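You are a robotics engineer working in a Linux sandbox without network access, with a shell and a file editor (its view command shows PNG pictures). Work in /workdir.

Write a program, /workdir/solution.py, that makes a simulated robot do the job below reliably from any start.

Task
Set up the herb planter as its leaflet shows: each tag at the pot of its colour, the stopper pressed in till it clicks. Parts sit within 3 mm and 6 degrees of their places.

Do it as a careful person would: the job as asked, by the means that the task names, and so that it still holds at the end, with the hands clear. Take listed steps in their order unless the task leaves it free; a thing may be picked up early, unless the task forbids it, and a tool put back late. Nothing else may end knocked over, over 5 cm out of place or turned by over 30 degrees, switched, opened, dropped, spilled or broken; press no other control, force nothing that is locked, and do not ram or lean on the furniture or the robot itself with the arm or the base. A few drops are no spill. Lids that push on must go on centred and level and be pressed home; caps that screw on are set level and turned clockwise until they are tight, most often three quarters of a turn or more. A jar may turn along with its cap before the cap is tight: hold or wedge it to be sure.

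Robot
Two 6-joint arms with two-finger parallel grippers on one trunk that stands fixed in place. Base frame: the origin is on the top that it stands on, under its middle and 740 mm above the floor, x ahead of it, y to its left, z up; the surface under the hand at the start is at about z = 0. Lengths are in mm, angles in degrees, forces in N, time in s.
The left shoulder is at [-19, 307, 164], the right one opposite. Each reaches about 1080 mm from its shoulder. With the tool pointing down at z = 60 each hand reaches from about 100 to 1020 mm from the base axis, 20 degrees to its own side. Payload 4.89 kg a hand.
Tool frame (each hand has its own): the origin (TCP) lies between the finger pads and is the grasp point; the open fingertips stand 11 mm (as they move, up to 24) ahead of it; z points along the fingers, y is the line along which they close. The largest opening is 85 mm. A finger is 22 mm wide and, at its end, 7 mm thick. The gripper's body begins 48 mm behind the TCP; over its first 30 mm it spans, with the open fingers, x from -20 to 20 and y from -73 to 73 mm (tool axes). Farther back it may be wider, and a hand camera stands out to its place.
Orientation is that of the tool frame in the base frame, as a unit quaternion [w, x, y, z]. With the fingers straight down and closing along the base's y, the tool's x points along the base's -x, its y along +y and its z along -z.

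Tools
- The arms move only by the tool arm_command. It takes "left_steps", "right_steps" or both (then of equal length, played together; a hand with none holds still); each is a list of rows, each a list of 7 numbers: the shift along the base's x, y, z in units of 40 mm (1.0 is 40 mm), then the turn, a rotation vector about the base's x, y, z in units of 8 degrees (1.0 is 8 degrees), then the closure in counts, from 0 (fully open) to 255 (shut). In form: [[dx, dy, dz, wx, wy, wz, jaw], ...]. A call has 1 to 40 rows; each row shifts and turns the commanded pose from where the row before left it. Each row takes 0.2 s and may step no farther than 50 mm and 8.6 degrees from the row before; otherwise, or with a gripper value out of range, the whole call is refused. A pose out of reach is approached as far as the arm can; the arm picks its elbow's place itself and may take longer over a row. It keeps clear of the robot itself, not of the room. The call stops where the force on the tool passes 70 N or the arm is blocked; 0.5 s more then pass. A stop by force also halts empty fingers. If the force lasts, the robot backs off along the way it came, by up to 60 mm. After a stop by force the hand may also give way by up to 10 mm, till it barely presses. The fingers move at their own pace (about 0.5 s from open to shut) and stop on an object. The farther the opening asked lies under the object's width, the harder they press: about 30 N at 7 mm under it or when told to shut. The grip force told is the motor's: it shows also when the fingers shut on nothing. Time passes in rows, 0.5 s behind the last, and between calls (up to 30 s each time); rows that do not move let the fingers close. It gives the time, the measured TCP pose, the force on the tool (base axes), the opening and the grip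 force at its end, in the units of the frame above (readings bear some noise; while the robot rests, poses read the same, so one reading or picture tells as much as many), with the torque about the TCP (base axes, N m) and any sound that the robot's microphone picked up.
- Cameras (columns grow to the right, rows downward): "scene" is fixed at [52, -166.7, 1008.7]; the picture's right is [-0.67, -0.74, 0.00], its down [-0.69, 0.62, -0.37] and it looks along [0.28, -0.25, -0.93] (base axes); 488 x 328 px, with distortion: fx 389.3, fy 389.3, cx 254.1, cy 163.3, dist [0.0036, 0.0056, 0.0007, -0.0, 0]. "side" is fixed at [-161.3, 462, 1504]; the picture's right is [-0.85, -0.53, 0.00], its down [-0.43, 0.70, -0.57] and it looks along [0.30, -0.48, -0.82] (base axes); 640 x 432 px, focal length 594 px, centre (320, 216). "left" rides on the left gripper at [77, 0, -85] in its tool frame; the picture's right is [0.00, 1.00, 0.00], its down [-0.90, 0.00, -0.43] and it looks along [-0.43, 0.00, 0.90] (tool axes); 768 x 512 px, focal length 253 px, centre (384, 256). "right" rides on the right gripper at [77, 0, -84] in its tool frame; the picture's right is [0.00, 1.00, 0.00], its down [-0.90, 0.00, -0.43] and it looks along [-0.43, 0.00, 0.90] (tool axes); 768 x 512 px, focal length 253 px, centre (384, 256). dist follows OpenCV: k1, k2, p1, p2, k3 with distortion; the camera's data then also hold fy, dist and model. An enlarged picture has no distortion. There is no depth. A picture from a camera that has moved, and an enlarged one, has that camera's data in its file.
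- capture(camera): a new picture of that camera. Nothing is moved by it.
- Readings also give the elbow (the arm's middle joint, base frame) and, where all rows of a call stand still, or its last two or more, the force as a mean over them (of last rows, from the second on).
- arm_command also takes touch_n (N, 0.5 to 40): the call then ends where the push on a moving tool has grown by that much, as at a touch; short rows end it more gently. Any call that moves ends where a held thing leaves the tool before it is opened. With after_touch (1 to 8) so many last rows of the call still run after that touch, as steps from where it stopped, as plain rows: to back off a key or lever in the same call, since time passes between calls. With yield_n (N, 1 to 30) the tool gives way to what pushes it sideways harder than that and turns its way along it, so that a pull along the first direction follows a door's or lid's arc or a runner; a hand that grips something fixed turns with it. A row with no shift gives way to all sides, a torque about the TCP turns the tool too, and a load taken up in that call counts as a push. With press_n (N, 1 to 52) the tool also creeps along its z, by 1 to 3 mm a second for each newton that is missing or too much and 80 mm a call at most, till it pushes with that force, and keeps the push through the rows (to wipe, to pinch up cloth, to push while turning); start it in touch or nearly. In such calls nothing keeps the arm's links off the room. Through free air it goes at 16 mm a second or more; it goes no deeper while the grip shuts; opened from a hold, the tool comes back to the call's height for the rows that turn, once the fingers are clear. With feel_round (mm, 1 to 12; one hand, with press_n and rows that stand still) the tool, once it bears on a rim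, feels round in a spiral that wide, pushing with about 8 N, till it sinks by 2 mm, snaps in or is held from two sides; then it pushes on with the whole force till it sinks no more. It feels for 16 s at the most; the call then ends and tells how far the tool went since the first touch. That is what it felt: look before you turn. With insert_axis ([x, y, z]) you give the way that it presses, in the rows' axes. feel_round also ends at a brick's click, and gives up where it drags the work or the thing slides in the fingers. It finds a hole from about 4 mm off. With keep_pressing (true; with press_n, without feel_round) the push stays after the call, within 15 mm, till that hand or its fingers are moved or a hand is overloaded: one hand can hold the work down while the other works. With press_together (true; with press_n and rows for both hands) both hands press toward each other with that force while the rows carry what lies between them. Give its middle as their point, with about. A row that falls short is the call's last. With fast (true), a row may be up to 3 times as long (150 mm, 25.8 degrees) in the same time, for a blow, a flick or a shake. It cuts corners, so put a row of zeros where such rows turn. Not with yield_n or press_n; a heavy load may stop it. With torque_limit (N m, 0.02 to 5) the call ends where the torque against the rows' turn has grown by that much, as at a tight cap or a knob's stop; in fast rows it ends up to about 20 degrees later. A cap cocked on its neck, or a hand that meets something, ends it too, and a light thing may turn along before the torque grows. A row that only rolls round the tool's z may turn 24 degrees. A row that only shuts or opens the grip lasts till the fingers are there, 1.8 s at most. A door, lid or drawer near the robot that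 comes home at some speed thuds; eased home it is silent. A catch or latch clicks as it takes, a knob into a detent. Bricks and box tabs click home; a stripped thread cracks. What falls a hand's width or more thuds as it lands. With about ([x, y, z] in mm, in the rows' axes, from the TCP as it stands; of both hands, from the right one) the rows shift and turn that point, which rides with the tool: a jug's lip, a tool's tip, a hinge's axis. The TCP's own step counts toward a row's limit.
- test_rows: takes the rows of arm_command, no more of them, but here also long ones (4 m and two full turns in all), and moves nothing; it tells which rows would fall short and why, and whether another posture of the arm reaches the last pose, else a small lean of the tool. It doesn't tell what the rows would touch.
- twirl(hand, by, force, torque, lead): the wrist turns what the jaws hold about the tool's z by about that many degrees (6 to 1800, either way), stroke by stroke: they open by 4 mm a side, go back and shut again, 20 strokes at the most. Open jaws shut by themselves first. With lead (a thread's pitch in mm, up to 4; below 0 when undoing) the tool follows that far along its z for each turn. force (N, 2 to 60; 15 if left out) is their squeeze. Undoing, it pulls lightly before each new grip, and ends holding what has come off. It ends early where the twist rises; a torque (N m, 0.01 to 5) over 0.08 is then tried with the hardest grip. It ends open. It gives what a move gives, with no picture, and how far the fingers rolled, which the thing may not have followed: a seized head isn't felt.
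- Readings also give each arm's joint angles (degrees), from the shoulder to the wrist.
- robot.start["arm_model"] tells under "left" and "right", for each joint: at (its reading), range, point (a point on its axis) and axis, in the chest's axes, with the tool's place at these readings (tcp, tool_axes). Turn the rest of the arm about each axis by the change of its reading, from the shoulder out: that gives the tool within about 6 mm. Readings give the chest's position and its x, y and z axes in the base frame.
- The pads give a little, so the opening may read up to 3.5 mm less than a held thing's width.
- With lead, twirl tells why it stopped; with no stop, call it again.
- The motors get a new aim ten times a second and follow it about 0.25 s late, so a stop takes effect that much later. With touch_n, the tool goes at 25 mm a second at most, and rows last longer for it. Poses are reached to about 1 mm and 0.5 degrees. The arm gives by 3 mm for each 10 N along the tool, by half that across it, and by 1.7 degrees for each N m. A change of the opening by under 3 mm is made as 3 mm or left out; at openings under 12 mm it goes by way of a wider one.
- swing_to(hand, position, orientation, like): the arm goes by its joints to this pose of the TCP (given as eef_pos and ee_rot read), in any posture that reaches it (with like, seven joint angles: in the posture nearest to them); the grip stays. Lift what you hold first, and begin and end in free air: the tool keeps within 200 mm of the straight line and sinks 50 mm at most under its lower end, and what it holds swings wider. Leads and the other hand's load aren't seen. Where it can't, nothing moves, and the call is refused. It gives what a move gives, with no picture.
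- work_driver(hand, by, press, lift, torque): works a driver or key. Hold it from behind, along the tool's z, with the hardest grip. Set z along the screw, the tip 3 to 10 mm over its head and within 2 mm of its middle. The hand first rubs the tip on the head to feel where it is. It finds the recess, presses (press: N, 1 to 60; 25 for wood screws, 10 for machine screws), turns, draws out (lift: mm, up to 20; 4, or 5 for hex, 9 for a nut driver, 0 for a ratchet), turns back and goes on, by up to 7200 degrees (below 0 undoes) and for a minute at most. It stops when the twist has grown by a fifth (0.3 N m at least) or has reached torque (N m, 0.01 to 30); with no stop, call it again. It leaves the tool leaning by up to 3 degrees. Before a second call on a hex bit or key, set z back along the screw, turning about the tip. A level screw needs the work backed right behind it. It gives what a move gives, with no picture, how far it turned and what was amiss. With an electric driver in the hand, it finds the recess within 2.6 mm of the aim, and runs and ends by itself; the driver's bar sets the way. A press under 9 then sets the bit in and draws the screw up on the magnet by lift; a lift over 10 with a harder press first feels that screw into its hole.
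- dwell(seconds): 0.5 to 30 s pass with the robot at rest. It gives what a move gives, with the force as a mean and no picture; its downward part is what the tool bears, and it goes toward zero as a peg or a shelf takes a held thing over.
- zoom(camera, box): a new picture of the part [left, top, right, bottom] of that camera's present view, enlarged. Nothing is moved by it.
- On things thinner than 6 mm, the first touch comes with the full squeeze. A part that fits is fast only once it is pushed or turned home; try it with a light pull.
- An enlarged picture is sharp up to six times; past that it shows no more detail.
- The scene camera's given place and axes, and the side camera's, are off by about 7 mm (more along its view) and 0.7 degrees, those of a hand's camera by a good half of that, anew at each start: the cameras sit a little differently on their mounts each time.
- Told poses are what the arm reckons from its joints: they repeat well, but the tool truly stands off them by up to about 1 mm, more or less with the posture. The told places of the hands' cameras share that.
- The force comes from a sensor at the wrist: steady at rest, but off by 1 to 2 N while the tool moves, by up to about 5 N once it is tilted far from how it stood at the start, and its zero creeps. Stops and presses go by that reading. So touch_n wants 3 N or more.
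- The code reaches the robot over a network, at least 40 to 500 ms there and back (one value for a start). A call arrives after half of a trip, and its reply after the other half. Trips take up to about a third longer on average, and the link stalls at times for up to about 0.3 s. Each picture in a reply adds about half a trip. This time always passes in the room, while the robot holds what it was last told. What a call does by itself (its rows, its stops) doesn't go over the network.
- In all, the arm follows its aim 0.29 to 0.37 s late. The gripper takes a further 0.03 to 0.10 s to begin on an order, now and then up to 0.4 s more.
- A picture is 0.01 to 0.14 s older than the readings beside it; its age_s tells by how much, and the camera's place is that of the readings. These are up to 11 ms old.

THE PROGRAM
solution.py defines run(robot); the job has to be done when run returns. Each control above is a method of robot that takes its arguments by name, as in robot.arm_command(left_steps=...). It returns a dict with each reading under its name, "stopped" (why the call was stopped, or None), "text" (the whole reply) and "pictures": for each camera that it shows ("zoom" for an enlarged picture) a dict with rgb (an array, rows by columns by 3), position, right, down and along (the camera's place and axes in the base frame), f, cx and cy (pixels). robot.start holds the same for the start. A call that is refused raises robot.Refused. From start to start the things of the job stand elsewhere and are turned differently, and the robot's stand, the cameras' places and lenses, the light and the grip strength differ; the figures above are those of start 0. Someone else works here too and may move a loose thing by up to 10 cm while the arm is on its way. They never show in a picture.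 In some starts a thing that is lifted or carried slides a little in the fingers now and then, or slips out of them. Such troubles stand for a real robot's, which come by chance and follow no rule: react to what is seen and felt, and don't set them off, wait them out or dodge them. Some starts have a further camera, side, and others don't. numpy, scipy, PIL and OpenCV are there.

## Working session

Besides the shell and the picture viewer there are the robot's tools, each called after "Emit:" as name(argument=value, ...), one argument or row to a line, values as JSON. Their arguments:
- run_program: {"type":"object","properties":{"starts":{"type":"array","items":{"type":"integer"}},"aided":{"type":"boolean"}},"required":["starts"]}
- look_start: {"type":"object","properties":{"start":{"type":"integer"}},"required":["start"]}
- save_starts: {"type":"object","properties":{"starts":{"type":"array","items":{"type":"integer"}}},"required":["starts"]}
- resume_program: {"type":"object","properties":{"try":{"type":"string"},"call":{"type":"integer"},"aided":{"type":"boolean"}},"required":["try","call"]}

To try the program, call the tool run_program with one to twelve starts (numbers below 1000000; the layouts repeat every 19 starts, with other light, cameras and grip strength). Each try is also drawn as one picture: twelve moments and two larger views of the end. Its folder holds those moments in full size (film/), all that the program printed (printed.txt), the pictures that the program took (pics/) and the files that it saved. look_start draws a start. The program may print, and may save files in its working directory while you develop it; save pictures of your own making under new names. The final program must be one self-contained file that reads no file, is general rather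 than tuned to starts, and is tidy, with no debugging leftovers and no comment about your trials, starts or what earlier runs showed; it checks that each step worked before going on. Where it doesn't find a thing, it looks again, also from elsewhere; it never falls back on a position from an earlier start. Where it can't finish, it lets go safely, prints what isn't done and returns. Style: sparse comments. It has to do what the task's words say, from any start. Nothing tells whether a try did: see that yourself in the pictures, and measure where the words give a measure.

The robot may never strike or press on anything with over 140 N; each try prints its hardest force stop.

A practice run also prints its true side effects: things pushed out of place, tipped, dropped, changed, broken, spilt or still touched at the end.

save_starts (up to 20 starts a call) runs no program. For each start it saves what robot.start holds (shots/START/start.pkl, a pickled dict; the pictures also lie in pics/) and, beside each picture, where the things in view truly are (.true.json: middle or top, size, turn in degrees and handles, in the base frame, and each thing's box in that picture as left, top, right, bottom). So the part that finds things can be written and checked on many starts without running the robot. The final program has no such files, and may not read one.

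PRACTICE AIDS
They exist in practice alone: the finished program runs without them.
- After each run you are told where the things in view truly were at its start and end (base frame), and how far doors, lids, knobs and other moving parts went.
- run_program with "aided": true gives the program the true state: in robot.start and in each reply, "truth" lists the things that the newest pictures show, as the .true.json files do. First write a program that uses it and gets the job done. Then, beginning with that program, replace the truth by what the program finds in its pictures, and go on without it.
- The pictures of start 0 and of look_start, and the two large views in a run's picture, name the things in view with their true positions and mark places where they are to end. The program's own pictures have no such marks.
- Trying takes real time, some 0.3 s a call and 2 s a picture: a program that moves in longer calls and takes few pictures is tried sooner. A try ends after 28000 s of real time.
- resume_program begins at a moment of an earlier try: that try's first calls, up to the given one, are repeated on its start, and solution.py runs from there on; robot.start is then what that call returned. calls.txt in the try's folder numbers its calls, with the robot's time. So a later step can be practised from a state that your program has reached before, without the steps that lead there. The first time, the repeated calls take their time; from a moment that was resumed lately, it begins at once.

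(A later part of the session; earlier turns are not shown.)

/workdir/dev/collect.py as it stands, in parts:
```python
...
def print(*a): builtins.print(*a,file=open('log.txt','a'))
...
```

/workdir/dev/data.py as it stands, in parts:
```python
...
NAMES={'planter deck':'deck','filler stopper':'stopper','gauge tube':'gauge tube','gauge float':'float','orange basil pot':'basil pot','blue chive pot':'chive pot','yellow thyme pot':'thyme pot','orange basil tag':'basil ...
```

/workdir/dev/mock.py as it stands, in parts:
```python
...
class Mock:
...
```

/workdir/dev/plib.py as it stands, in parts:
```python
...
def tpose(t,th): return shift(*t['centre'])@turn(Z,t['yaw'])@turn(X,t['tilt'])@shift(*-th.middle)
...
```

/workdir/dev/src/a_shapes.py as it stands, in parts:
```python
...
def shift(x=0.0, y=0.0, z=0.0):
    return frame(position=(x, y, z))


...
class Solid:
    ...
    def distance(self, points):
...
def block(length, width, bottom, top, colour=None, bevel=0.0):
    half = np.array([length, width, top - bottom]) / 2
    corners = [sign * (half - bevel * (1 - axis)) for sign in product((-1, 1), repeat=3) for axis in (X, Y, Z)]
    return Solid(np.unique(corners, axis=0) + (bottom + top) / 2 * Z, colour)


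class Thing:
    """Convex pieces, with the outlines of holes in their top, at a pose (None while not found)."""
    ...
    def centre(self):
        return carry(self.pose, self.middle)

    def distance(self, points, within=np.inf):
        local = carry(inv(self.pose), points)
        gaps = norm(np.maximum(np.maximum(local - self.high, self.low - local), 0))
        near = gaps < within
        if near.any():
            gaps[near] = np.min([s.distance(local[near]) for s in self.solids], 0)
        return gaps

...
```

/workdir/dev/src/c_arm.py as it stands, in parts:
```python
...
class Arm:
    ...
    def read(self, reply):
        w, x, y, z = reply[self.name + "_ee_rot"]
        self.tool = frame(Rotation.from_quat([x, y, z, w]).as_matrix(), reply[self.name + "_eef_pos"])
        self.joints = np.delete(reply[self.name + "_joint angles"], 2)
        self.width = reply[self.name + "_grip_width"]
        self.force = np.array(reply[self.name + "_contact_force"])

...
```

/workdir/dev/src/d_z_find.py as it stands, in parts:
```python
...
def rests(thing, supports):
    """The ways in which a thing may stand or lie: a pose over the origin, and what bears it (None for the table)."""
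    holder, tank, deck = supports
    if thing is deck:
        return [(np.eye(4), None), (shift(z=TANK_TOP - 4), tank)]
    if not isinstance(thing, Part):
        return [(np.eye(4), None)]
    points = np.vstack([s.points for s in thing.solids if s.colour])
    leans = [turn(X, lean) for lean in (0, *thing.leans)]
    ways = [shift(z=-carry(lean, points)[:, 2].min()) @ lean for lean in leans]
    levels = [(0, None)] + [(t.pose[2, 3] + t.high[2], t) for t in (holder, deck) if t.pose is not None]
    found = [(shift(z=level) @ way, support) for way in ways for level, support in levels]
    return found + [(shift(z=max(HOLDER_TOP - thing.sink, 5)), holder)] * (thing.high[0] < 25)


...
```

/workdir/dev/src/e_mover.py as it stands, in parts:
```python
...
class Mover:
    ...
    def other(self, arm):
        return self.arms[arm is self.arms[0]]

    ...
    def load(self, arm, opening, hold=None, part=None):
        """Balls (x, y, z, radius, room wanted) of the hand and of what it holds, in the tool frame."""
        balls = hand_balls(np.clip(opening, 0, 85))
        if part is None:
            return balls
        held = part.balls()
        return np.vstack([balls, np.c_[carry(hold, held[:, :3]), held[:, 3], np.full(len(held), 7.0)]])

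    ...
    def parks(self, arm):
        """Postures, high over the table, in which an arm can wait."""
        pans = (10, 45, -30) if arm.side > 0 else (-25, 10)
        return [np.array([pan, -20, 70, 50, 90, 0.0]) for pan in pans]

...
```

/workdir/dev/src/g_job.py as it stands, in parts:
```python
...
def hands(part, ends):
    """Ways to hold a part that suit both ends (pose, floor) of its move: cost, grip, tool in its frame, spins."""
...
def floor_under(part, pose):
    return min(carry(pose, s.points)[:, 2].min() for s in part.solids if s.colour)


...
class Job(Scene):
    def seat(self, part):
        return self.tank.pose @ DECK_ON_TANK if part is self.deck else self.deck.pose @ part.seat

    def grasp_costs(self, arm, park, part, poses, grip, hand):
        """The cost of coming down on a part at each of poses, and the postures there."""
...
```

```bash
cd /workdir && cat dev/src/e_mover.py dev/src/f_scene.py
```

```text
# ---------------------------------------------------------------- moving

def line(start, end, step=40.0, degrees=8.0):
    """Poses from just after start to end, in even steps."""
    move, spin = end[:3, 3] - start[:3, 3], twist(start, end)
    count = int(max(norm(move) / step, norm(spin) / degrees)) + 1
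    return [frame(turn(spin, t)[:3, :3] @ start[:3, :3], start[:3, 3] + t * move)
            for t in np.arange(1, count + 1) / count]


def ball_gaps(centres, balls):
    """Distance from each of centres (n, k, 3) to the nearest of balls (m, 4) or (n, m, 4)."""
    others = np.swapaxes(balls[..., :3], -1, -2)
    squares = (centres ** 2).sum(-1)[..., None] + (others ** 2).sum(-2)[..., None, :] - 2 * centres @ others
    return (np.sqrt(np.maximum(squares, 0)) - balls[..., None, :, 3]).min(-1)


class Mover:
    """Moves the arms, clear of each other and of the things that it has been told of."""

    def __init__(self, robot):
        self.robot = robot
        self.arms = [Arm(name, robot.start) for name in ("right", "left")]
        self.things = []
        self.random = np.random.default_rng(0)

    def other(self, arm):
        return self.arms[arm is self.arms[0]]

    def standing(self):
        """The things whose place is known and that no hand holds."""
        return [t for t in self.things if t.pose is not None and all(t is not a.held for a in self.arms)]

    def rows(self, arm, poses):
        jaw = float(np.clip((85.1 - arm.opening) * 3, 0, 255))
        return [[*((b[:3, 3] - a[:3, 3]) / 40).tolist(), *(twist(a, b) / 8).tolist(), jaw]
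                for a, b in zip([arm.tool] + list(poses), poses)]

    def command(self, arm, poses, **options):
        """Runs through tool poses; gives the last reply."""
        rows = self.rows(arm, poses)
        for first in range(0, len(rows), 40):
            try:
                reply = self.robot.arm_command(**{arm.name + "_steps": rows[first:first + 40]}, **options)
            except self.robot.Refused as refusal:
                raise Trouble(f"a move was refused: {refusal}") from refusal
            for each in self.arms:
                each.read(reply)
            if "left the tool" in (reply["stopped"] or ""):
                raise Trouble("what the hand held has slipped out")
            if reply["stopped"]:
                break
        return reply

    def follow(self, arm, poses):
        """Runs through free air, and checks that the hand got there."""
        reply = self.command(arm, list(poses) + [poses[-1]])
        if reply["stopped"] or norm(arm.tool[:3, 3] - poses[-1][:3, 3]) > 6 or norm(twist(arm.tool, poses[-1])) > 3:
            raise Trouble(f"the {arm.name} hand fell short: {reply['stopped']}")

    def set_jaws(self, arm, opening):
        arm.opening = opening
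        self.command(arm, [arm.tool] * 3)

    def load(self, arm, opening, hold=None, part=None):
        """Balls (x, y, z, radius, room wanted) of the hand and of what it holds, in the tool frame."""
        balls = hand_balls(np.clip(opening, 0, 85))
        if part is None:
            return balls
        held = part.balls()
        return np.vstack([balls, np.c_[carry(hold, held[:, :3]), held[:, 3], np.full(len(held), 7.0)]])

    def room(self, arm, joints, load, skip=(), other_joints=None, floor=0.0):
        """Room around the arm as a share of the room wanted: a row for each posture, a column for each obstacle."""
        joints = np.atleast_2d(joints)
        things = [t for t in self.standing() if t not in skip]
        room = np.full((len(joints), len(things) + 3), -9.0)
        good = ~np.isnan(joints[:, 0])
        if not good.any():
            return room
        tools, links = arm.forward(joints[good])
        hand = load[:, :3] @ np.swapaxes(tools[:, :3, :3], 1, 2) + tools[:, None, :3, 3]
        centres = np.concatenate([links[:, 4:, :3], hand], 1)
        radii = np.r_[links[0, 4:, 3], load[:, 3]]
        wanted = np.r_[np.full(links.shape[1] - 4, 16.0), load[:, 4]]
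        gaps = [t.distance(centres.reshape(-1, 3), 110).reshape(centres.shape[:2]) for t in things]
        fixed = np.vstack([MAST, self.other(arm).balls(other_joints)])
        gaps.append(ball_gaps(centres, fixed[fixed[:, 3] > 8]) - 6)
        own = np.full(centres.shape[:2], np.inf)
        outer = len(load) + 6
        own[:, -outer:] = ball_gaps(centres[:, -outer:], links[:, :11]) - 4
        front = np.r_[np.zeros(links.shape[1] - 4, bool), load[:, 2] > -170]
        own[:, front] = np.minimum(own[:, front], ball_gaps(centres[:, front], links[:, 11:21]) - 4)
        low = centres[..., 2].copy()
        low[:, -len(load):] -= floor
        room[good] = np.stack([((g - radii) / wanted).min(1) for g in gaps + [own, low]], 1)
        return room

    def lowest(self, tool, load):
        return (carry(tool, load[:, :3])[:, 2] - load[:, 3]).min()

    def cruise(self, start, end):
        """A height that clears the low things along the way between two points."""
        way = np.linspace(start, end, 20)[:, :2]
        tops = [carry(t.pose, list(product(*zip(t.low, t.high))))[:, 2].max() for t in self.standing()
                if norm(way - t.centre[:2]).min() < t.radius + 90]
        return max([top for top in tops if top < 200] + [75]) + 22

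    def rise(self, arm, tool, load, height):
        """The pose straight above, at a height or as near to it as there is room."""
        heights = np.arange(0, max(height - self.lowest(tool, load), 0) + 10, 10)
        poses = np.array([shift(z=h) @ tool for h in heights])
        room = self.room(arm, arm.inverse(poses), load).min(1)
        blocked = np.flatnonzero(room < min(room[0], 1.5) - 0.2)
        poses, room = poses[:blocked[0] if len(blocked) else None], room[:blocked[0] if len(blocked) else None]
        return poses[np.flatnonzero(room >= min(room.max(), 1.5))[-1]]

    def sweep(self, arm, start, end, step=40.0, degrees=8.0):
        """Postures along the straight way between two postures, in steps of the tool no longer than given."""
        tools = arm.forward(np.linspace(start, end, 25))[0]
        turns = np.einsum("nij,nij->n", tools[1:, :3, :3], tools[:-1, :3, :3])
        pace = max(norm(np.diff(tools[:, :3, 3], axis=0)).max() / step,
                   np.degrees(np.arccos(min((turns.min() - 1) / 2, 1))) / degrees,
                   np.abs(end - start).max() / 24 / 10)
        return np.linspace(start, end, int(24 * pace) + 2)[1:]

    def route(self, arm, start, end, load):
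        """Postures at which to change course, on a short free way from start to end."""
        ends = np.array([start, end])
        floor = max(min(135, *(self.lowest(t, load) for t in arm.forward(ends)[0])) - 45, 0)
        at_ends = self.room(arm, ends, load, floor=floor)
        for margin, count in ((2.0, 0), (2.0, 150), (1.2, 400), (0.8, 700)):
            need = np.minimum(at_ends.min(0) - 0.1, margin)
            spread = self.random.uniform(0.1, 1, (count, 1)) * (30, 30, 35, 40, 25, 45)
            nodes = start + self.random.random((count, 1)) * (end - start) + self.random.normal(size=(count, 6)) * spread
            nodes = nodes[np.isfinite(arm.inverse(arm.forward(nodes)[0])[:, 0])] if count else nodes
            nodes = nodes[((nodes > arm.limits[0]) & (nodes < arm.limits[1])).all(1)]
            if len(nodes):
                nodes = nodes[(self.room(arm, nodes, load, floor=floor) >= margin).all(1)
                              & (tilt(arm.forward(nodes)[0] @ DOWN) < max(50, *tilt(arm.forward(ends)[0] @ DOWN)))]
            nodes = np.vstack([ends, nodes])
            lengths = norm((nodes[:, None] - nodes) * JOINT_PACE) + 8
            free = set()
            for _ in range(150):
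                previous = dijkstra(lengths, indices=1, return_predecessors=True)[1]
                if previous[0] < 0:
                    break
                path = [0]
                while path[-1] != 1:
                    path.append(previous[path[-1]])
                for a, b in zip(path, path[1:]):
                    if (a, b) not in free:
                        postures = self.sweep(arm, nodes[a], nodes[b], 12, 5)
                        if (self.room(arm, postures, load, floor=floor) < need).any():
                            lengths[a, b] = lengths[b, a] = np.inf
                            break
                        free.add((a, b))
                else:
                    return nodes[path]
        raise Trouble(f"there is no free way for the {arm.name} arm")

    def travel(self, arm, goal):
        """Takes the hand to a pose: straight if that is near and free, else up, across and down."""
        width = max(arm.width, arm.opening)
        load = self.load(arm, width, arm.hold, arm.held)
        if np.isnan(arm.inverse(goal)[0, 0]):
            raise Trouble(f"the {arm.name} arm does not reach there")
        if norm(goal[:3, 3] - arm.tool[:3, 3]) < 60 and norm(twist(arm.tool, goal)) < 20:
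            joints = arm.inverse(np.array([arm.tool] + line(arm.tool, goal, 8, 3)))
            room = self.room(arm, joints, load)
            if np.abs(np.diff(joints, axis=0)).max() < 20 and (room >= np.minimum(room[[0, -1]].min(0) - 0.1, 1.5)).all():
                return self.follow(arm, line(arm.tool, goal, 20))
        height = self.cruise(arm.tool[:3, 3], goal[:3, 3])
        first, last = self.rise(arm, arm.tool, load, height), self.rise(arm, goal, load, height)
        start = arm.inverse(first)[0]
        stops = self.route(arm, arm.joints if np.isnan(start[0]) else start, arm.inverse(last)[0], load)
        poses = line(arm.tool, first, 30) + [first]
        for a, b in zip(stops, stops[1:]):
            poses += list(arm.forward(self.sweep(arm, a, b))[0])
            poses.append(poses[-1])
        self.follow(arm, poses + line(last, goal, 30))

    def parks(self, arm):
        """Postures, high over the table, in which an arm can wait."""
        pans = (10, 45, -30) if arm.side > 0 else (-25, 10)
        return [np.array([pan, -20, 70, 50, 90, 0.0]) for pan in pans]

    def park(self, arm, joints=None):
        joints = self.parks(arm)[0] if joints is None else joints
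        if np.abs(arm.joints - joints).max() > 3:
            self.travel(arm, arm.forward(joints)[0][0])

    def vantage(self, arm, target, distance, unlike=(), other_joints=None, skip=()):
        """The cost and tool pose of the best free view of a point, from a direction unlike those given."""
        aim = shift(*carry(CAMERA, distance * np.array([0, -0.2, 0.98])))
        tools = np.array([shift(*target) @ turn(Z, spin) @ turn(Y, -lean) @ turn(X, roll) @ DOWN @ inv(aim)
                          for spin, lean, roll in product(range(0, 360, 20), (-15, 0, 15, 35), (0, -25, 25))])
        joints, load = arm.inverse(tools), self.load(arm, max(arm.width, arm.opening), arm.hold, arm.held)
        room = self.room(arm, joints, load, other_joints=other_joints, floor=60).min(1)
        eyes = (tools @ CAMERA)[:, :3, 3]
        cost = norm((joints - arm.joints) * JOINT_PACE) / 100 + tilt(tools @ DOWN) / 40 + 4 * np.maximum(2.5 - room, 0)
        for direction in unlike:
            cost += 5 * np.maximum(1 - norm(unit(eyes - target) - direction) / 0.6, 0)
        spots = target + 25 * np.array([0 * Z, X, -X, Y, -Y])
        others = np.vstack([MAST, self.other(arm).balls(other_joints)])
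        best = (np.inf, None)
        for i in [i for i in np.argsort(cost) if room[i] > 1]:
            if cost[i] > best[0]:
                break
            hidden = behind_balls(eyes[i], spots, np.vstack([arm.forward(joints[i])[1][0], others]))
            for thing in self.standing():
                if thing not in skip:
                    hidden |= thing.entry(eyes[i], spots) < 0.97
            total = cost[i] + 8 * hidden[0] + 6 * hidden.mean()
            if total < best[0]:
                best = (total, tools[i])
        return best


# ---------------------------------------------------------------- keeping track of the table

class Scene(Mover):
    """Finds the things with the hands' cameras, and notices when they have moved."""

    def __init__(self, robot):
        super().__init__(robot)
        self.parts = make_parts()
        self.deck, self.tank, self.holder, self.leaflet = self.parts[0], make_tank(), make_holder(), make_leaflet()
        self.supports = self.holder, self.tank, self.deck
        self.things = [self.tank, self.leaflet, self.holder] + self.parts
        self.last_seen = {}

    def others(self, thing):
        return [t for t in self.things if t.pose is not None and t is not thing]

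    def sights(self, thing, views):
        return [(view, view.depths(self.others(thing), thing.colour)) for view in views]

    def look(self, arm):
        if arm.held:
            arm.held.pose = arm.tool @ arm.hold
        picture = self.robot.capture(camera=arm.name)["pictures"][arm.name]
        return View(picture, arm, np.vstack([MAST] + [each.balls() for each in self.arms]))

    def make_way(self, arm, park):
        """Parks the other arm, if need be after this one has got out of its way."""
        try:
            self.park(self.other(arm), park)
        except Trouble:
            self.park(arm)
            self.park(self.other(arm), park)

    def look_at(self, target, distance, earlier=(), arms=None):
        """A view of a point from a direction unlike those of earlier views, or None."""
        unlike = [unit(view.eye - target) for view in earlier]
        skip = [t for t in self.standing() if t.distance(target[None])[0] < 5]
        options = []
        for arm in arms or self.arms:
            park = self.parks(self.other(arm))[0]
            cost, tool = self.vantage(arm, target, distance, unlike, park, skip)
            options.append((cost + (not arm.calibrated) * (arm is self.arms[1]), arm, park, tool))
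        for _, arm, park, tool in sorted(options, key=FIRST):
            if tool is not None:
                try:
                    self.make_way(arm, park)
                    self.travel(arm, tool)
                    return self.look(arm)
                except Trouble as trouble:
                    print(f"No view with the {arm.name} hand: {trouble}")
        return None

    def look_round(self, targets, distance, arms=None):
        views = []
        for target in targets:
            view = self.look_at(np.array(target, float), distance, views, arms)
            views += [view] * (view is not None)
        return views

    def adjust(self, views, things, mounts=False):
        """Fits resting things, and the cameras' mounts if asked, to views."""
        free = {thing: resting(thing) for thing in things if thing.pose is not None}
        free.update({view.arm.mount: MOUNT_PLAY for view in views if mounts})
        return fit(views, free, self.others(None), (8, 5, 3, 2, 2))

    def calibrate(self, arm, views=()):
        """Learns how a hand's camera sits, from views of the deck from three sides."""
        spots = [carry(self.deck.pose, (x, 0, DECK_TOP)) for x in (60, -60, 0)]
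        close = self.look_round(spots, 230, [arm])
        steady = [t for t in self.standing() if t.colour and t is not self.leaflet and not t.fitted]
        self.adjust(list(views) + close, {self.deck, *steady}, mounts=True)
        self.put(self.deck, self.deck.pose)
        arm.calibrated = True
        return close

    def put(self, thing, pose):
        """Notes a thing's pose, and with it those of the parts fitted to it."""
        thing.pose = pose
        if thing is self.tank and pose is not None and pose[1, 0] > 0:
            thing.pose = pose @ turn(Z, 180)
        if thing is self.deck and self.deck.fitted and pose is not None:
            for part in self.parts[1:]:
                if part.fitted:
                    part.pose = pose @ part.seat
            if norm((pose - self.tank.pose)[:2, 3]) > 2:
                self.tank.pose = pose @ inv(DECK_ON_TANK)

    def search(self, thing, views, centre, radius):
        """How well the best pose of a thing agrees with views, and that pose."""
        sights, others = self.sights(thing, views), self.others(thing)
        if thing is self.leaflet:
            starts = [shift(*self.tank.pose[:3, 3] + (160, y, 0)) @ turn(Z, -90) for y in (-60, 0, 60)]
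            starts = [settle(thing, pose, sights) for pose in starts]
        elif thing is self.holder:
            tags = [p for p in self.parts[7:] if p.pose is not None and not p.fitted and p.pose[2, 2] > 0.9]
            starts = [shift(*tag.pose[:2, 3]) @ frame(tag.pose[:3, :3]) @ flip @ shift(x, 32)
                      for tag in tags for flip in tag.symmetry for x in (-55, 0, 55)]
            starts.sort(key=lambda pose: -sum((np.abs(carry(inv(pose), tag.centre)[:2]) < (65, 45)).all() for tag in tags))
            starts = starts[:6]
        else:
            return locate(thing, sights, others, self.supports, centre, radius)
        return max([(0.0, None)] + [polish(thing, pose, sights, others) for pose in starts], key=FIRST)

    def identify(self, views, things, least=0.2):
        """Looks in views for those of things whose place is unknown."""
        for thing in things:
            if thing.pose is None:
                whole = (np.array([400, -200, 0]), 700) if self.tank.pose is None else (self.tank.centre, 600)
                score, pose = self.search(thing, views, *self.last_seen.get(thing, whole))
                self.note("identify", thing, score, pose)
                if score > (0.4 if thing is self.holder else least):
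                    self.put(thing, pose)

    def identify_parts(self, views):
        """The pots first, and the holder by the tags that stand in it."""
        self.identify(views, [self.tank, self.deck] + self.parts[4:])
        if self.holder.pose is None:
            self.identify(views, [self.holder])
            for tag in self.parts[7:]:
                if self.holder.pose is not None and tag.pose is not None and over(self.holder, tag.centre):
                    tag.pose[2, 3] = 5 if tag.pose[2, 2] > 0.9 else tag.pose[2, 3]
        self.identify(views, self.parts[1:4])

    def survey(self):
        right, left = self.arms
        self.follow(left, line(left.tool, shift(330, 140, 470) @ DOWN))
        self.follow(right, line(right.tool, shift(330, -280, 470) @ DOWN))
        views = [self.look(arm) for arm in self.arms]
        self.things += room_around(views)
        for spot in ((400, -200, 0), (350, -400, 0), (350, 0, 0)):
            self.identify(views, [self.tank])
            if self.tank.pose is None:
                views += self.look_round([spot], 500)
        if self.tank.pose is None:
            raise Trouble("the tank was not found")
        self.identify(views, [self.leaflet], least=0)
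        x, y, _ = self.tank.centre
        views += self.look_round([(x - 50, y + 280, 30), (x - 20, y - 300, 30), (x - 230, y - 200, 30)], 380)
        self.identify(views, [self.deck])
        self.find(self.deck)
        self.adjust(views, [self.tank, self.deck], mounts=True)
        self.identify(views, self.parts[4:7])
        views += self.calibrate(right, views)
        self.identify_parts(views)
        self.adjust(views, [self.tank, self.holder] + self.parts, mounts=True)
        self.things[-3:] = room_around(views)
        for part in self.parts:
            self.find(part)

    def find(self, thing):
        """Looks from more and more places till a thing's place is known."""
        x, y, _ = self.tank.centre
        spots = [(x + dx, y + dy, 30) for dx, dy in ((0, -310), (-220, -300), (130, -310), (-220, 0), (-150, 280), (80, 280))]
        if thing in self.last_seen:
            near = self.last_seen[thing][0] * (1, 1, 0) + 40 * Z
            spots = [near, near] + sorted(spots, key=lambda spot: norm(spot - near))
        views = []
        for i, spot in enumerate(spots):
            if thing.pose is not None:
                break
            if i == 2:
                self.last_seen.pop(thing, None)
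            view = self.look_at(np.array(spot, float), 300, views[-1:])
            if view is not None:
                views.append(view)
                self.identify_parts(views[-3:])
        if thing.pose is None:
            raise Trouble(f"the {thing.name} was not found")

    def lose(self, thing, radius=160):
        if thing.pose is not None:
            self.last_seen[thing] = thing.centre, radius
        thing.pose = None

    def refresh(self, view, target=None):
        """Checks the loose things near a view against it; tells whether any has moved."""
        moved = False
        for thing in [self.tank, self.holder] + self.parts:
            if thing not in self.standing() or thing.fitted or thing is self.tank and self.deck.fitted:
                continue
            if thing.distance(view.eye[None])[0] > 300:
                continue
            sights = self.sights(thing, [view])
            if thing is not target and view.overlap(thing, thing.pose, sights[0][1])[1] < 0.6:
                continue
            score, pose = polish(thing, thing.pose, sights, self.others(thing))
            self.note("refresh", thing, score, pose)
            if score < 0.45:
                rival, elsewhere = self.search(thing, [view], thing.centre, 150)
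                self.note("rival", thing, rival, elsewhere)
                if rival > max(1.3 * score, 0.25):
                    score, pose = rival, elsewhere
            if score < 0.12:
                self.lose(thing)
                moved = True
            elif thing is target or norm(carry(pose, thing.middle) - thing.centre) > 4:
                moved |= norm(carry(pose, thing.middle) - thing.centre) > 6
                self.put(thing, pose)
        return moved

    def note(self, *args):
        pass
```

```bash
cd /workdir && cat dev/src/g_job.py; cat dev/plib.py dev/tplan.py dev/mock.py dev/data.py dev/common.py
```

```text
# ---------------------------------------------------------------- the job

Plan = namedtuple("Plan", "cost arm park grip hand pick place")
STRADDLE = frame(np.array([Y, X, -Z]).T)


def spins_for(part, pose, way):
    """Those of a part's symmetries with which the tool comes from above and its fingers close level."""
    tools = pose @ np.array(part.symmetry) @ way
    return [spin for spin, tool in zip(part.symmetry, tools) if tool[2, 2] < -0.45 and abs(tool[2, 1]) < 0.14]


def hands(part, ends):
    """Ways to hold a part that suit both ends (pose, floor) of its move: cost, grip, tool in its frame, spins."""
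    found = []
    for grip, lean in product(part.grips, range(-180, 180, 15)):
        way = turn(Z, grip.spin) @ turn(X, -lean) @ STRADDLE
        spins = [spins_for(part, pose, way) for pose, _ in ends]
        if not all(spins) or len(part.symmetry) == 1 and abs(lean) > 15:
            continue
        tip, layers = fingertip(grip.width), len(np.unique(grip.patch[:, :2], axis=0))
        origins = grip.patch.mean(0) + carry(way, list(product(range(-20, 21), [0], np.arange(-14, 16) - tip)))
        x, _, z = np.moveaxis((grip.patch - origins[:, None]) @ way[:3, :3], 2, 0)
        pinched = (np.abs(x) < 9.5) & (z < tip - 0.5) & (z > tip - 34)
        touch = pinched.sum(1) / min(layers, 5)
        offset = (x * pinched).sum(1) / np.maximum(pinched.sum(1), 1)
        tips = origins[:, None] + carry(way, hand_balls(grip.width)[:15:5, :3])
        free = np.min([carry(pose @ spin[0], tips)[..., 2].min(1) - 3.7 - floor for (pose, floor), spin in zip(ends, spins)], 0)
        slant = np.mean([tilt(pose @ spin[0] @ way @ DOWN) for (pose, _), spin in zip(ends, spins)])
        view = np.degrees(np.arccos(unit(origins + (way @ CAMERA)[:3, 3] - grip.patch.mean(0))[:, 2]))
        cost = (0.15 * np.maximum(12 - touch, 0) + 0.03 * np.maximum(touch - 12, 0) + 0.5 * np.maximum(2.5 - free, 0)
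                + 0.06 * np.abs(offset) + slant / 60 + np.maximum(35 - view, 0) / 25)
        cost[(touch < 5) | (free < 0.8)] = np.inf
        kinds = (touch > 0, touch <= touch[cost.argmin()] - 3, offset > 4.5, offset < -4.5)
        for i in {np.where(kind, cost, np.inf).argmin() for kind in kinds if np.isfinite(cost[kind]).any()}:
            found.append((cost[i], grip, shift(*origins[i]) @ way, spins))
    return sorted(found, key=FIRST)


def floor_under(part, pose):
    return min(carry(pose, s.points)[:, 2].min() for s in part.solids if s.colour)


def above(part, pose, tool, load):
    """How far to raise a tool so that the fingertips are well over a part."""
    top = max(carry(pose, s.points)[:, 2].max() for s in part.solids)
    return max(top + 18 - (carry(tool, load[:, :3])[:, 2] - load[:, 3]).min(), 25)


class Job(Scene):
    def seat(self, part):
        return self.tank.pose @ DECK_ON_TANK if part is self.deck else self.deck.pose @ part.seat

    def grasp_costs(self, arm, park, part, poses, grip, hand):
        """The cost of coming down on a part at each of poses, and the postures there."""
        load = np.vstack([hand_balls(grip.width + 2 * grip.play), hand_balls(grip.width)[:15:5]])
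        tools = np.array(poses) @ hand
        lift = max(above(part, poses[0], tools[0], load), part.sink + 25)
        skip = [part] + [self.tank] * (part is self.deck and over(self.tank, carry(poses[0], part.middle)))
        give = [0.7 * (t in self.parts[7:] and part in self.parts[7:]) for t in self.standing() if t not in skip] + [0] * 3
        costs = np.zeros(len(tools))
        for height in (0, lift / 3, lift):
            good = np.isfinite(costs)
            if good.any():
                room = self.room(arm, arm.inverse(shift(z=height) @ tools[good]), load, skip, park) + give
                costs[good] += np.where(room.min(1) > 0.1, (1 / np.clip(room, 0.1, 1.6) - 1 / 1.6).sum(1), np.inf)
        return costs, arm.inverse(tools)

    def plan(self, part, goal, floor, limit=np.inf):
        """The cheapest way to take a part and set it at a goal, where floor is the level of what bears it."""
        best = Plan(limit, *[None] * 6)
        ways = hands(part, [(part.pose, floor_under(part, part.pose)), (goal, floor)])
        for rank, arm in product(range(2), self.arms):
            park = self.parks(self.other(arm))[rank]
            for cost, grip, hand, (picks, places) in ways:
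                cost += rank + 1.0 * (not arm.calibrated)
                if cost > best.cost - 0.3:
                    break
                take, start = self.grasp_costs(arm, park, part, [part.pose @ spin for spin in picks], grip, hand)
                if cost + take.min() < best.cost:
                    give, end = self.grasp_costs(arm, park, part, [goal @ spin for spin in places], grip, hand)
                    total = cost + take[:, None] + give + np.nan_to_num(norm((start[:, None] - end) * JOINT_PACE)) / 150
                    i, j = np.unravel_index(total.argmin(), total.shape)
                    if total[i, j] < best.cost:
                        best = Plan(total[i, j], arm, park, grip, hand, picks[i], places[j])
        return best

    def plan_fitting(self, part, limit=np.inf):
        seat = self.seat(part)
        return self.plan(part, seat, seat[2, 3] + part.sink * (part is not self.deck), limit)

    def plan_staging(self, part, limit):
        """A pose on a free spot of the table from which a part can be fitted, and the way to get it there."""
        x, y, _ = self.tank.centre
        spots = np.array(list(product(np.arange(200, x - 90, 20), np.arange(y - 240, y + 240, 20), [20])))
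        space = np.min([t.distance(spots) for t in self.others(part)] + [ball_gaps(spots[None], a.balls())[0] for a in self.arms], 0)
        spot = spots[np.argmax(np.minimum(space - part.radius, 100) - 0.05 * norm(spots - part.centre))]
        ways = [way for way, support in rests(part, self.supports) if support is None and tilt(way) < 120]
        here, best = part.pose, (Plan(limit, *[None] * 6), None)
        for way, spin in product(ways, (0, 180, 90, 270)):
            if spin and is_upright_round(part, way) or tilt(way) < 45 and part.solids[-1].low[2] == 0 and part.high[2] > 30:
                continue
            part.pose = goal = shift(*spot[:2]) @ turn(Z, spin) @ way
            later = self.plan_fitting(part, min(best[0].cost, 8))
            part.pose = here
            if later.arm:
                first = self.plan(part, goal, 0, best[0].cost - later.cost)
                if first.arm:
                    best = first._replace(cost=first.cost + later.cost), goal
        return best

    def lower(self, arm, depth, force):
        """Goes straight down till the tool meets something; gives the reply."""
        return self.command(arm, line(arm.tool, shift(z=-depth) @ arm.tool, 4), touch_n=force)

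    def lift(self, arm, height):
        self.follow(arm, line(arm.tool, shift(z=height) @ arm.tool, 10))

    def take(self, part):
        """Picks a part up; gives the plan by which it did."""
        grip = part.grip
        opening = grip.width + 2 * grip.play
        for _ in range(6):
            self.find(part)
            plan = self.plan(part)
            self.note("plan", part, plan)
            arm = plan.arm
            if not arm.calibrated:
                self.calibrate(arm)
            self.make_way(arm, plan.park)
            part.pose = part.pose @ plan.pick
            height = above(part, part.pose, part.pose @ plan.hand, hand_balls(opening))
            self.set_jaws(arm, opening)
            self.travel(arm, shift(z=height) @ part.pose @ plan.hand)
            if self.refresh(self.look(arm), part):
                continue
            self.follow(arm, line(arm.tool, shift(z=height - 10) @ part.pose @ plan.hand, 10))
            goal = part.pose @ plan.hand
            if self.lower(arm, arm.tool[2, 3] - goal[2, 3], 6)["stopped"] and arm.tool[2, 3] - goal[2, 3] > 2.5:
                self.lift(arm, height)
                raise Trouble(f"the fingers met something on their way to the {part.name}")
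            if self.refresh(self.look(arm), part) and (part.pose is None or norm((part.pose @ plan.hand - goal)[:3, 3]) > 4):
                self.lift(arm, height)
                continue
            goal = part.pose @ plan.hand
            if norm((goal - arm.tool)[:2, 3]) > 1:
                self.follow(arm, [goal])
            self.set_jaws(arm, max(grip.width - 14, 0))
            self.note("closed", part, arm.width)
            if not grip.width - 4 < arm.width < grip.width + 3:
                self.set_jaws(arm, opening)
                self.lift(arm, height)
                raise Trouble(f"the fingers did not close on the {part.name}")
            hold = inv(arm.tool) @ part.pose
            arm.held, arm.hold = part, shift(y=-carry(hold, grip.high)[1]) @ hold
            self.lift(arm, 30)
            return plan
        raise Trouble(f"the {part.name} did not stay where it was seen")

    def sight_held(self, arm, slack):
        """Measures how the held part sits in the fingers, and where the thing is that takes it."""
        part, view = arm.held, self.look(arm)
        base = self.tank if part is self.deck else self.deck
        spin = 0.01 if part.solids[0].is_round else 1.5
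        free = {part: ((0.4, slack, slack, 4 * slack, 1, spin), part.pose[:3, :3]), base: resting(base)}
        shares = fit([view], free, self.others(None), (12, 8, 5, 3, 2, 2) if slack > 1 else (4, 3, 2))
        self.note("held", part, shares, inv(arm.hold) @ inv(arm.tool) @ part.pose, view)
        arm.hold = inv(arm.tool) @ part.pose
        self.put(base, base.pose)

    def gap(self, arm):
        """How far the held part is over its seat."""
        return (arm.tool @ arm.hold)[2, 3] - self.seat(arm.held)[2, 3]

    def set_in(self, plan):
        arm = plan.arm
        part = arm.held

        def hover(height):
            return shift(z=part.sink + height) @ self.seat(part) @ plan.place @ inv(arm.hold)

        self.travel(arm, hover(22))
        for attempt in range(3):
            self.sight_held(arm, 2.0)
            self.follow(arm, line(arm.tool, hover(4), 8, 3))
            self.sight_held(arm, 0.7)
            self.follow(arm, line(arm.tool, hover(3), 8, 3))
            self.lower(arm, self.gap(arm) + 4, 6)
            self.note("lowered", part, self.gap(arm), arm.force)
            if self.gap(arm) > (6.5 if part.name == "stopper" else 2.5):
                reply = self.command(arm, [arm.tool] * 3, press_n=10, feel_round=4, insert_axis=[0, 0, -1])
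                self.note("felt", part, self.gap(arm), reply["stopped"])
            if part.name == "stopper" and self.gap(arm) < 6.5:
                reply = self.lower(arm, self.gap(arm) + 14, 35)
                part.clicked = "snap" in reply["text"] or "click" in reply["text"]
                self.note("pushed", part, self.gap(arm), part.clicked)
            if self.gap(arm) < max(2.5, part.sink / 3):
                return
            self.lift(arm, part.sink + 8 - self.gap(arm))
        raise Trouble(f"the {part.name} did not go in")

    def let_go(self, arm):
        part = arm.held
        part.pose, arm.held, arm.hold = arm.tool @ arm.hold, None, None
        self.set_jaws(arm, part.grip.width + 2 * part.grip.play)
        self.lift(arm, above(part, part.pose, arm.tool, hand_balls(arm.opening)))

    def check(self, part, views):
        """How far a part is from its seat, in mm and degrees, and the share of its edges that are seen there."""
        base = self.tank if part is self.deck else self.deck
        part.pose = self.seat(part)
        spin = 0.01 if part.solids[0].is_round else 3
        free = {part: ((1, 1, 3, 2, 2, spin), np.eye(3)), base: resting(base)}
        shares = fit(views, free, self.others(None), (8, 5, 3, 2))
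        error = inv(self.seat(part)) @ part.pose
        self.note("check", part, shares, error, views[0])
        return norm(carry(error, part.middle) - part.middle), norm(twist(np.eye(4), error)), shares[part]

    def install(self, part):
        plan = self.take(part)
        self.set_in(plan)
        self.let_go(plan.arm)
        self.check(part, [self.look(plan.arm)])
        part.fitted = True
        part.pose = frame(turn(Z, np.degrees(np.arctan2(part.pose[1, 0], part.pose[0, 0])))[:3, :3], (*part.pose[:2, 3], self.seat(part)[2, 3]))
        if part is self.deck:
            self.calibrate(plan.arm)

    def run(self):
        self.survey()
        for part in self.parts:
            self.install(part)
        for arm in self.arms:
            self.park(arm)


def run(robot):
    Job(robot).run()
import sys,time; sys.path.insert(0,'/workdir/dev')
import common
from common import save,grid,pk,pickle,glob,os
from data import logs,load,source,NAMES
exec(compile(source(),'src','exec'))
def tpose(t,th): return shift(*t['centre'])@turn(Z,t['yaw'])@turn(X,t['tilt'])@shift(*-th.middle)
def mkviews(L,idx=None):
    arms={n:Arm(n,L['start']) for n in('right','left')};V=[]
    for i,e in enumerate(L['log']):
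        if idx is not None and i not in idx: continue
        for n,a in arms.items(): a.joints,a.width,a.tool=e['state'][n]
        V.append(View(e['pic'],arms[e['arm']],np.vstack([MAST]+[a.balls() for a in arms.values()])))
    return arms,V
def kit(): return {t.name:t for t in make_parts()+[make_tank(),make_holder(),make_leaflet()]}
def overlay(v,things,show=None,k=2,box=None,reach=3):
    im=np.clip(v.image,0,255).astype(np.uint8)
    if box is None: box=(0,0,*v.size)
    x0,y0,x1,y1=[int(b) for b in box]
    im=cv2.warpAffine(im,np.array([[k,0,-x0*k+(k-1)/2],[0,k,-y0*k+(k-1)/2]],float),((x1-x0)*k,(y1-y0)*k),flags=cv2.INTER_CUBIC)
    for t in show or things:
        if t.colour is None or t.pose is None: continue
        P,N,o,w=v.edges(t,[u for u in things if u is not t and u.pose is not None],reach)
        if not len(P): continue
        for p,n,oo,ww in zip(v.project(P),N,o,w):
            q=(p-(x0,y0))*k+(k-1)/2
            cv2.circle(im,tuple(np.int32(q*16).tolist()),12,(0,255,255) if abs(oo)<.8 and ww[0]>.15*ww[1] else (255,0,255),-1,cv2.LINE_AA,4)
    return im
def around(v,t,h): c=v.project(t.centre); return (c[0]-h,c[1]-h,int(c[0]-h)+2*h,int(c[1]-h)+2*h)
exec(open('/workdir/dev/plib.py').read())
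from multiprocessing import Pool
from mock import Mock
np.set_printoptions(suppress=True,precision=1,linewidth=170)
def one(s):
    M=Mock(s,globals());J=Job(M);T={NAMES[t['name']]:t for t in M.T if t['name'] in NAMES}
    T.update({k:v for k,v in load(s+19 if s else 38)['log'][-1]['truth'].items() if k not in T})
    for t in J.things:
        t.pose=tpose(T[t.name],t)
    tx,ty,_=J.tank.centre
    J.things+=[Thing('wall',[block(3000,400,0,2000)],pose=shift(0,ty-638)),Thing('back',[block(400,3000,0,2000)],pose=shift(tx+505)),Thing('sill',[block(2000,134,245,287)],pose=shift(tx+305-1433,ty-438))]
    J.arms[0].calibrated=True;out=[]
    for p in J.parts:
        t0=time.time()
        try:
            P=J.plan_fitting(p)
            if P.cost>8:
                Q,goal=J.plan_staging(p,min(P.cost,30))
                if Q.arm: out.append(f'({P.cost:.0f})STAGE');P=Q
            if not P.arm: raise Trouble()
            h=turn(Z,-P.grip.spin)@P.hand;lean=np.degrees(np.arctan2(-h[1,2],-h[2,2]))
            out.append(f"{P.arm.name[0]}{[np.allclose(P.park,k) for k in J.parks(J.other(P.arm))].index(True)} {P.cost:.1f} {lean:.0f}{'F'*(P.grip.spin==90)}"+(f' t{time.time()-t0:.0f}' if time.time()-t0>5 else ''))
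        except Trouble as e: out.append('FAIL')
        p.pose=J.seat(p);p.fitted=True
    print(s,'|'.join(out),flush=True)
Pool(2).map(one,[int(a) for a in sys.argv[1:]] or range(19),1)
import sys; sys.path.insert(0,'/workdir/dev')
from common import *
from scipy.spatial.transform import Rotation
class Mock:
    class Refused(Exception): pass
    def __init__(s,start,G):
        s.start=dict(load_start(start)); s.T=list(truth(start).values()); s.start['truth']=s.T; s.G=G
        s.r={k:v for k,v in s.start.items() if k!='pictures'}
        s.arms={n:G['Arm'](n,s.start) for n in ('left','right')}; s.nrows=0; s.calls=0
    def arm_command(s,**k):
        s.calls+=1
        for n,a in s.arms.items():
            for row in k.get(n+'_steps',[]):
                s.nrows+=1
                assert np.linalg.norm(row[:3])*40<=50 and np.linalg.norm(row[3:6])*8<=8.6,row
                T=a.tool; T[:3,3]+=np.array(row[:3])*40; T[:3,:3]=Rotation.from_rotvec(np.array(row[3:6])*8,degrees=True).as_matrix()@T[:3,:3]
                q=a.inverse(T)[0]
                if np.isnan(q[0]): print('mock: unreachable',T[:3,3]);continue
                if np.abs(q-a.joints).max()>30: print('mock: jump',q,a.joints)
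                a.joints=q; a.width=85.1-row[6]/3
            x,y,z,w=Rotation.from_matrix(a.tool[:3,:3]).as_quat()
            s.r.update({n+'_eef_pos':a.tool[:3,3].copy(),n+'_ee_rot':[w,x,y,z],n+'_joint angles':np.insert(a.joints,2,0),n+'_grip_width':a.width})
        return dict(s.r)
    def capture(s,camera): return dict(pictures={camera:None},truth=s.T)
import sys; sys.path.insert(0,'/workdir/dev')
from common import *
def logs():
    out={}
    for f in sorted(glob.glob('/workdir/runs/01[45]_*/log.pkl')):
        out[int(f.split('start')[1].split('/')[0])]=f
    return out
def load(s): return pickle.load(open(logs()[s],'rb'))
import re
def source(*names):
    return ''.join(open(f).read() for f in sorted(glob.glob('/workdir/dev/src/*.py')) if os.path.basename(f)[0] in names or not names)
NAMES={'planter deck':'deck','filler stopper':'stopper','gauge tube':'gauge tube','gauge float':'float','orange basil pot':'basil pot','blue chive pot':'chive pot','yellow thyme pot':'thyme pot','orange basil tag':'basil tag','blue chive tag':'chive tag','yellow thyme tag':'thyme tag','planter tank':'tank','planter parts holder':'holder','herb planter leaflet':'leaflet'}
import pickle,json,glob,os
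import numpy as np, cv2
def load_start(s):
    return pickle.load(open(f'/workdir/shots/{s}/start.pkl','rb'))
def truth(s):
    T={}
    for f in glob.glob(f'/workdir/shots/{s}/pics/*.true.json'):
        for t in json.load(open(f))['things']: T[t['name']]=t
    return T
def load_pic(path):
    p=json.load(open(path[:-4]+'.json'))
    for k in ('position','right','down','along'): p[k]=np.array(p[k],float)
    p['rgb']=cv2.imread(path)[...,::-1].copy()
    return p
def proj(p,X):
    d=np.asarray(X,float)-p['position']
    z=d@p['along']
    return np.stack([p['cx']+p['f']*(d@p['right'])/z,p['cy']+p.get('fy',p['f'])*(d@p['down'])/z],-1)
def ray(p,uv):
    uv=np.asarray(uv,float)
    return p['along']+((uv[...,0]-p['cx'])/p['f'])[...,None]*p['right']+((uv[...,1]-p['cy'])/p.get('fy',p['f']))[...,None]*p['down']
def onz(p,uv,z):
    r=ray(p,uv); return p['position']+r*((z-p['position'][2])/r[...,2])[...,None]
def warp(p,o,ex,ey,w,h):
    u,v=np.meshgrid(np.arange(w),np.arange(h))
    X=np.asarray(o,float)+u[...,None]*np.asarray(ex,float)+v[...,None]*np.asarray(ey,float)
    m=(proj(p,X)-0.5).astype(np.float32)
    return cv2.remap(p['rgb'],m[...,0],m[...,1],cv2.INTER_CUBIC)
def save(n,rgb): cv2.imwrite(n,np.ascontiguousarray(rgb[...,::-1]))
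def grid(ims,n):
    ims=list(ims)
    while len(ims)%n: ims.append(ims[0]*0)
    return np.vstack([np.hstack(ims[i:i+n]) for i in range(0,len(ims),n)])
def pk(run,n): return pickle.load(open(glob.glob(f'/workdir/runs/{run:03d}_*/{n}.pkl')[0],'rb'))
def tri(obs):
    A=np.zeros((3,3));b=np.zeros(3)
    for o,d in obs:
        d=d/np.linalg.norm(d);M=np.eye(3)-np.outer(d,d);A+=M;b+=M@o
    X=np.linalg.solve(A,b)
    return np.round(X),[round(float(np.linalg.norm(np.cross(X-o,d/np.linalg.norm(d)))),1) for o,d in obs]
```

```bash
cd /workdir && sed -i 's/\* (thing.high\[0\] < 25)/* bool(thing.high[0] < 25)/' dev/src/d_z_find.py && OMP_NUM_THREADS=1 timeout 560 python dev/tplan.py 7 17 18; ls runs | tail -30; ls
```

```text
7 r0 1.3 -0|FAIL|r0 0.9 30|r0 1.2 15|r0 1.3 -0|r0 1.4 -0|r0 1.3 -0|r0 0.9 -0|r0 1.3 15|r0 2.2 15
17 r0 1.3 -0|FAIL|r0 0.8 30|r0 1.1 15|r0 1.3 -0|r0 1.2 -0|r0 1.4 -0|l0 2.0 -0|l0 2.2 -0|l0 5.1 30F
18 l0 2.3 -0|(inf)STAGE|r0 6.9 -120|r0 0.8 30|r0 0.6 -0|r0 1.2 -0|r0 1.2 -0|r0 1.3 -0|r0 1.3 -0|r0 1.1 -0|r0 3.1 -0
004_start0
005_start0
006_start0
007_start0
008_start0
009_start0
010_start0
011_start0
012_start0
013_start0
014_start19
014_start20
014_start21
014_start22
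014_start23
014_start24
014_start25
014_start26
014_start27
014_start28
015_start29
015_start30
015_start31
015_start32
015_start33
015_start34
015_start35
015_start36
015_start37
015_start38
dev
pics
runs
shots
solution.py
start0
```

View /workdir/start0/pics/000_side.png

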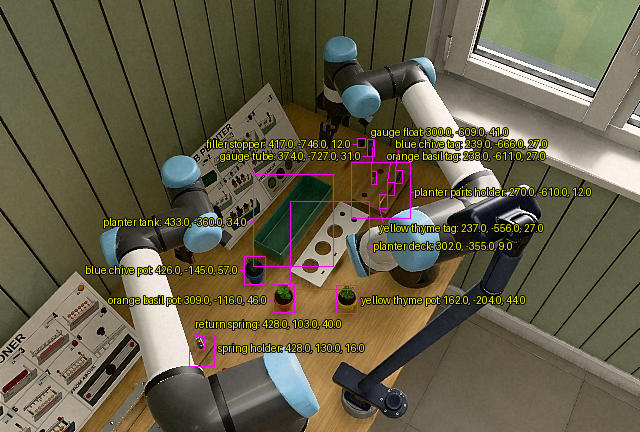

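```bash
cd /workdir && cat > dev/tdiag.py <<'EOF'
exec(open('/workdir/dev/plib.py').read())
from mock import Mock
np.set_printoptions(suppress=True,precision=1,linewidth=170)
for s in map(int,sys.argv[1:]):
    M=Mock(s,globals());J=Job(M);T={NAMES[t['name']]:t for t in M.T if t['name'] in NAMES}
    T.update({k:v for k,v in load(s+19 if s else 38)['log'][-1]['truth'].items() if k not in T})
    for t in J.things: t.pose=tpose(T[t.name],t)
    tx,ty,_=J.tank.centre
    J.things+=[Thing('wall',[block(3000,400,0,2000)],pose=shift(0,ty-638)),Thing('back',[block(400,3000,0,2000)],pose=shift(tx+505)),Thing('sill',[block(2000,134,245,287)],pose=shift(tx+305-1433,ty-438))]
    J.arms[0].calibrated=True
    J.deck.pose=J.seat(J.deck)
    p=J.parts[1]
    print(s,T['stopper'],'\n',p.pose, 'tank',J.tank.centre)
    for t in J.things:
        if t is not p: print('  ',t.name,t.centre,t.distance(p.centre[None]))
    for name,ends in (('fit',[(p.pose,floor_under(p,p.pose)),(J.seat(p),78)]),('same',[(p.pose,floor_under(p,p.pose))]*2)):
        ways=hands(p,ends)
        print(name,len(ways))
        for cost,grip,hand,(picks,places) in ways[:14]:
            out=[]
            for arm in J.arms:
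                c,q=J.grasp_costs(arm,J.parks(J.other(arm))[0],p,[p.pose@sp for sp in picks],grip,hand)
                out.append(np.min(c))
            lean=np.degrees(np.arctan2(-hand[1,2],-hand[2,2]))
            print('   ',round(cost,1),round(lean),hand[:3,3],len(picks),np.array(out))
EOF
OMP_NUM_THREADS=1 python dev/tdiag.py 7 17
```

```text
7 {'name': 'filler stopper', 'centre': [504.0, -602.0, 12.0], 'size': [25.0, 25.0, 24.0], 'yaw': 80.0, 'tilt': 90, 'foot_top_z': [-3.0, 27.0]} 
 [[   0.2   -0.     1.   492.2]
 [   1.     0.    -0.2 -599.9]
 [   0.     1.     0.    12. ]
 [   0.     0.     0.     1. ]] tank [ 433. -260.   34.]
   tank [ 433. -260.   34.] [198.5]
   leaflet [ 637. -246.  133.] [147.]
   holder [ 428. -544.   12.] [26.4]
   deck [ 433. -260.   69.] [205.6]
   gauge tube [ 181. -480.   31.] [335.5]
   float [ 457. -550.   41.] [66.2]
   basil pot [306. 115.  46.] [716.7]
   chive pot [564.  83.  57.] [660.6]
   thyme pot [268.  16.  44.] [634.5]
   thyme tag [ 408. -483.   27.] [139.7]
   basil tag [ 397. -537.   27.] [118.3]
   chive tag [ 385. -591.   27.] [116.6]
   wall [   0. -898. 1000.] [96.]
   back [ 938.    0. 1000.] [234.]
   sill [-695. -698.  266.] [307.8]
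fit 12
    1.3 60 [ 0.  15.3 32.3] 1 [inf inf]
    1.6 30 [ 0.  10.7 37. ] 1 [inf inf]
    1.6 60 [ 0.  17.5 32.4] 1 [inf inf]
    1.7 45 [ 0.  14.9 35.7] 1 [inf inf]
    1.8 -60 [  0.  -15.3  32.3] 1 [inf inf]
    2.1 -60 [  0.  -17.5  32.4] 1 [inf inf]
    2.3 30 [ 0.  15.2 36.8] 1 [inf inf]
    2.7 45 [ 0.  12.1 38.5] 1 [inf inf]
    2.7 -30 [  0.  -10.7  37. ] 1 [inf inf]
    2.7 -45 [  0.  -14.9  35.7] 1 [inf inf]
    3.5 -30 [  0.  -15.2  36.8] 1 [inf inf]
    3.8 -45 [  0.  -12.1  38.5] 1 [inf inf]
same 68
    0.0 -90 [  0.  -17.1  16.5] 1 [inf inf]
    0.0 90 [ 0.  17.1 16.5] 1 [inf inf]
    0.3 -75 [  0.  -21.4  22.2] 1 [inf inf]
    0.3 75 [ 0.  21.4 22.2] 1 [inf inf]
    0.3 -105 [  0.  -21.4  10.8] 1 [inf inf]
    0.3 105 [ 0.  21.4 10.8] 1 [inf inf]
    0.5 -120 [  0.  -16.6   6.9] 1 [inf inf]
    0.5 60 [ 0.  16.6 26.1] 1 [inf inf]
    0.5 120 [ 0.  16.6  6.9] 1 [inf inf]
    0.6 -90 [  0.  -21.1  22.5] 1 [inf inf]
    0.6 90 [ 0.  21.1 22.5] 1 [inf inf]
    0.6 -90 [  0.  -23.1  22.5] 1 [inf inf]
    0.6 -90 [  0.  -21.1  10.5] 1 [inf inf]
    0.6 90 [ 0.  21.1 10.5] 1 [inf inf]
17 {'name': 'filler stopper', 'centre': [439.0, -445.0, 12.0], 'size': [25.0, 25.0, 24.0], 'yaw': -77.0, 'tilt': 90, 'foot_top_z': [-3.0, 27.0], 'box': [118, 215, 143, 233]} 
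 [[   0.2    0.    -1.   450.7]
 [  -1.     0.    -0.2 -442.3]
 [   0.     1.     0.    12. ]
 [   0.     0.     0.     1. ]] tank [ 383. -110.   34.]
   tank [ 383. -110.   34.] [190.5]
   leaflet [574. -29. 133.] [216.3]
   holder [ 353. -388.   12.] [25.]
   deck [ 383. -110.   69.] [198.]
   gauge tube [ 101. -123.   31.] [456.8]
   float [ 383. -388.   41.] [76.]
   basil pot [381. 270.  46.] [690.3]
   chive pot [293. 112.  57.] [548.9]
   thyme pot [237. 212.  44.] [660.3]
   thyme tag [ 320. -334.   27.] [148.2]
   basil tag [ 321. -389.   27.] [121.3]
   chive tag [ 322. -444.   27.] [114.6]
   wall [   0. -748. 1000.] [103.]
   back [ 888.    0. 1000.] [249.]
   sill [-745. -548.  266.] [299.1]
fit 12
    1.3 60 [ 0.  15.3 32.3] 1 [inf inf]
    1.6 30 [ 0.  10.7 37. ] 1 [inf inf]
    1.6 60 [ 0.  17.5 32.4] 1 [inf inf]
    1.7 45 [ 0.  14.9 35.7] 1 [inf inf]
    1.8 -60 [  0.  -15.3  32.3] 1 [inf inf]
    2.1 -60 [  0.  -17.5  32.4] 1 [inf inf]
    2.3 30 [ 0.  15.2 36.8] 1 [inf inf]
    2.7 45 [ 0.  12.1 38.5] 1 [inf inf]
    2.7 -30 [  0.  -10.7  37. ] 1 [inf inf]
    2.7 -45 [  0.  -14.9  35.7] 1 [inf inf]
    3.5 -30 [  0.  -15.2  36.8] 1 [inf inf]
    3.8 -45 [  0.  -12.1  38.5] 1 [inf inf]
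same 68
    0.0 -90 [  0.  -17.1  16.5] 1 [inf inf]
    0.0 90 [ 0.  17.1 16.5] 1 [inf inf]
    0.3 -75 [  0.  -21.4  22.2] 1 [inf inf]
    0.3 75 [ 0.  21.4 22.2] 1 [inf inf]
    0.3 -105 [  0.  -21.4  10.8] 1 [inf inf]
    0.3 105 [ 0.  21.4 10.8] 1 [inf inf]
    0.5 -120 [  0.  -16.6   6.9] 1 [inf inf]
    0.5 60 [ 0.  16.6 26.1] 1 [inf inf]
    0.5 120 [ 0.  16.6  6.9] 1 [inf inf]
    0.6 -90 [  0.  -21.1  22.5] 1 [inf inf]
    0.6 90 [ 0.  21.1 22.5] 1 [inf inf]
    0.6 -90 [  0.  -23.1  22.5] 1 [inf inf]
    0.6 -90 [  0.  -21.1  10.5] 1 [inf inf]
    0.6 90 [ 0.  21.1 10.5] 1 [inf inf]
```

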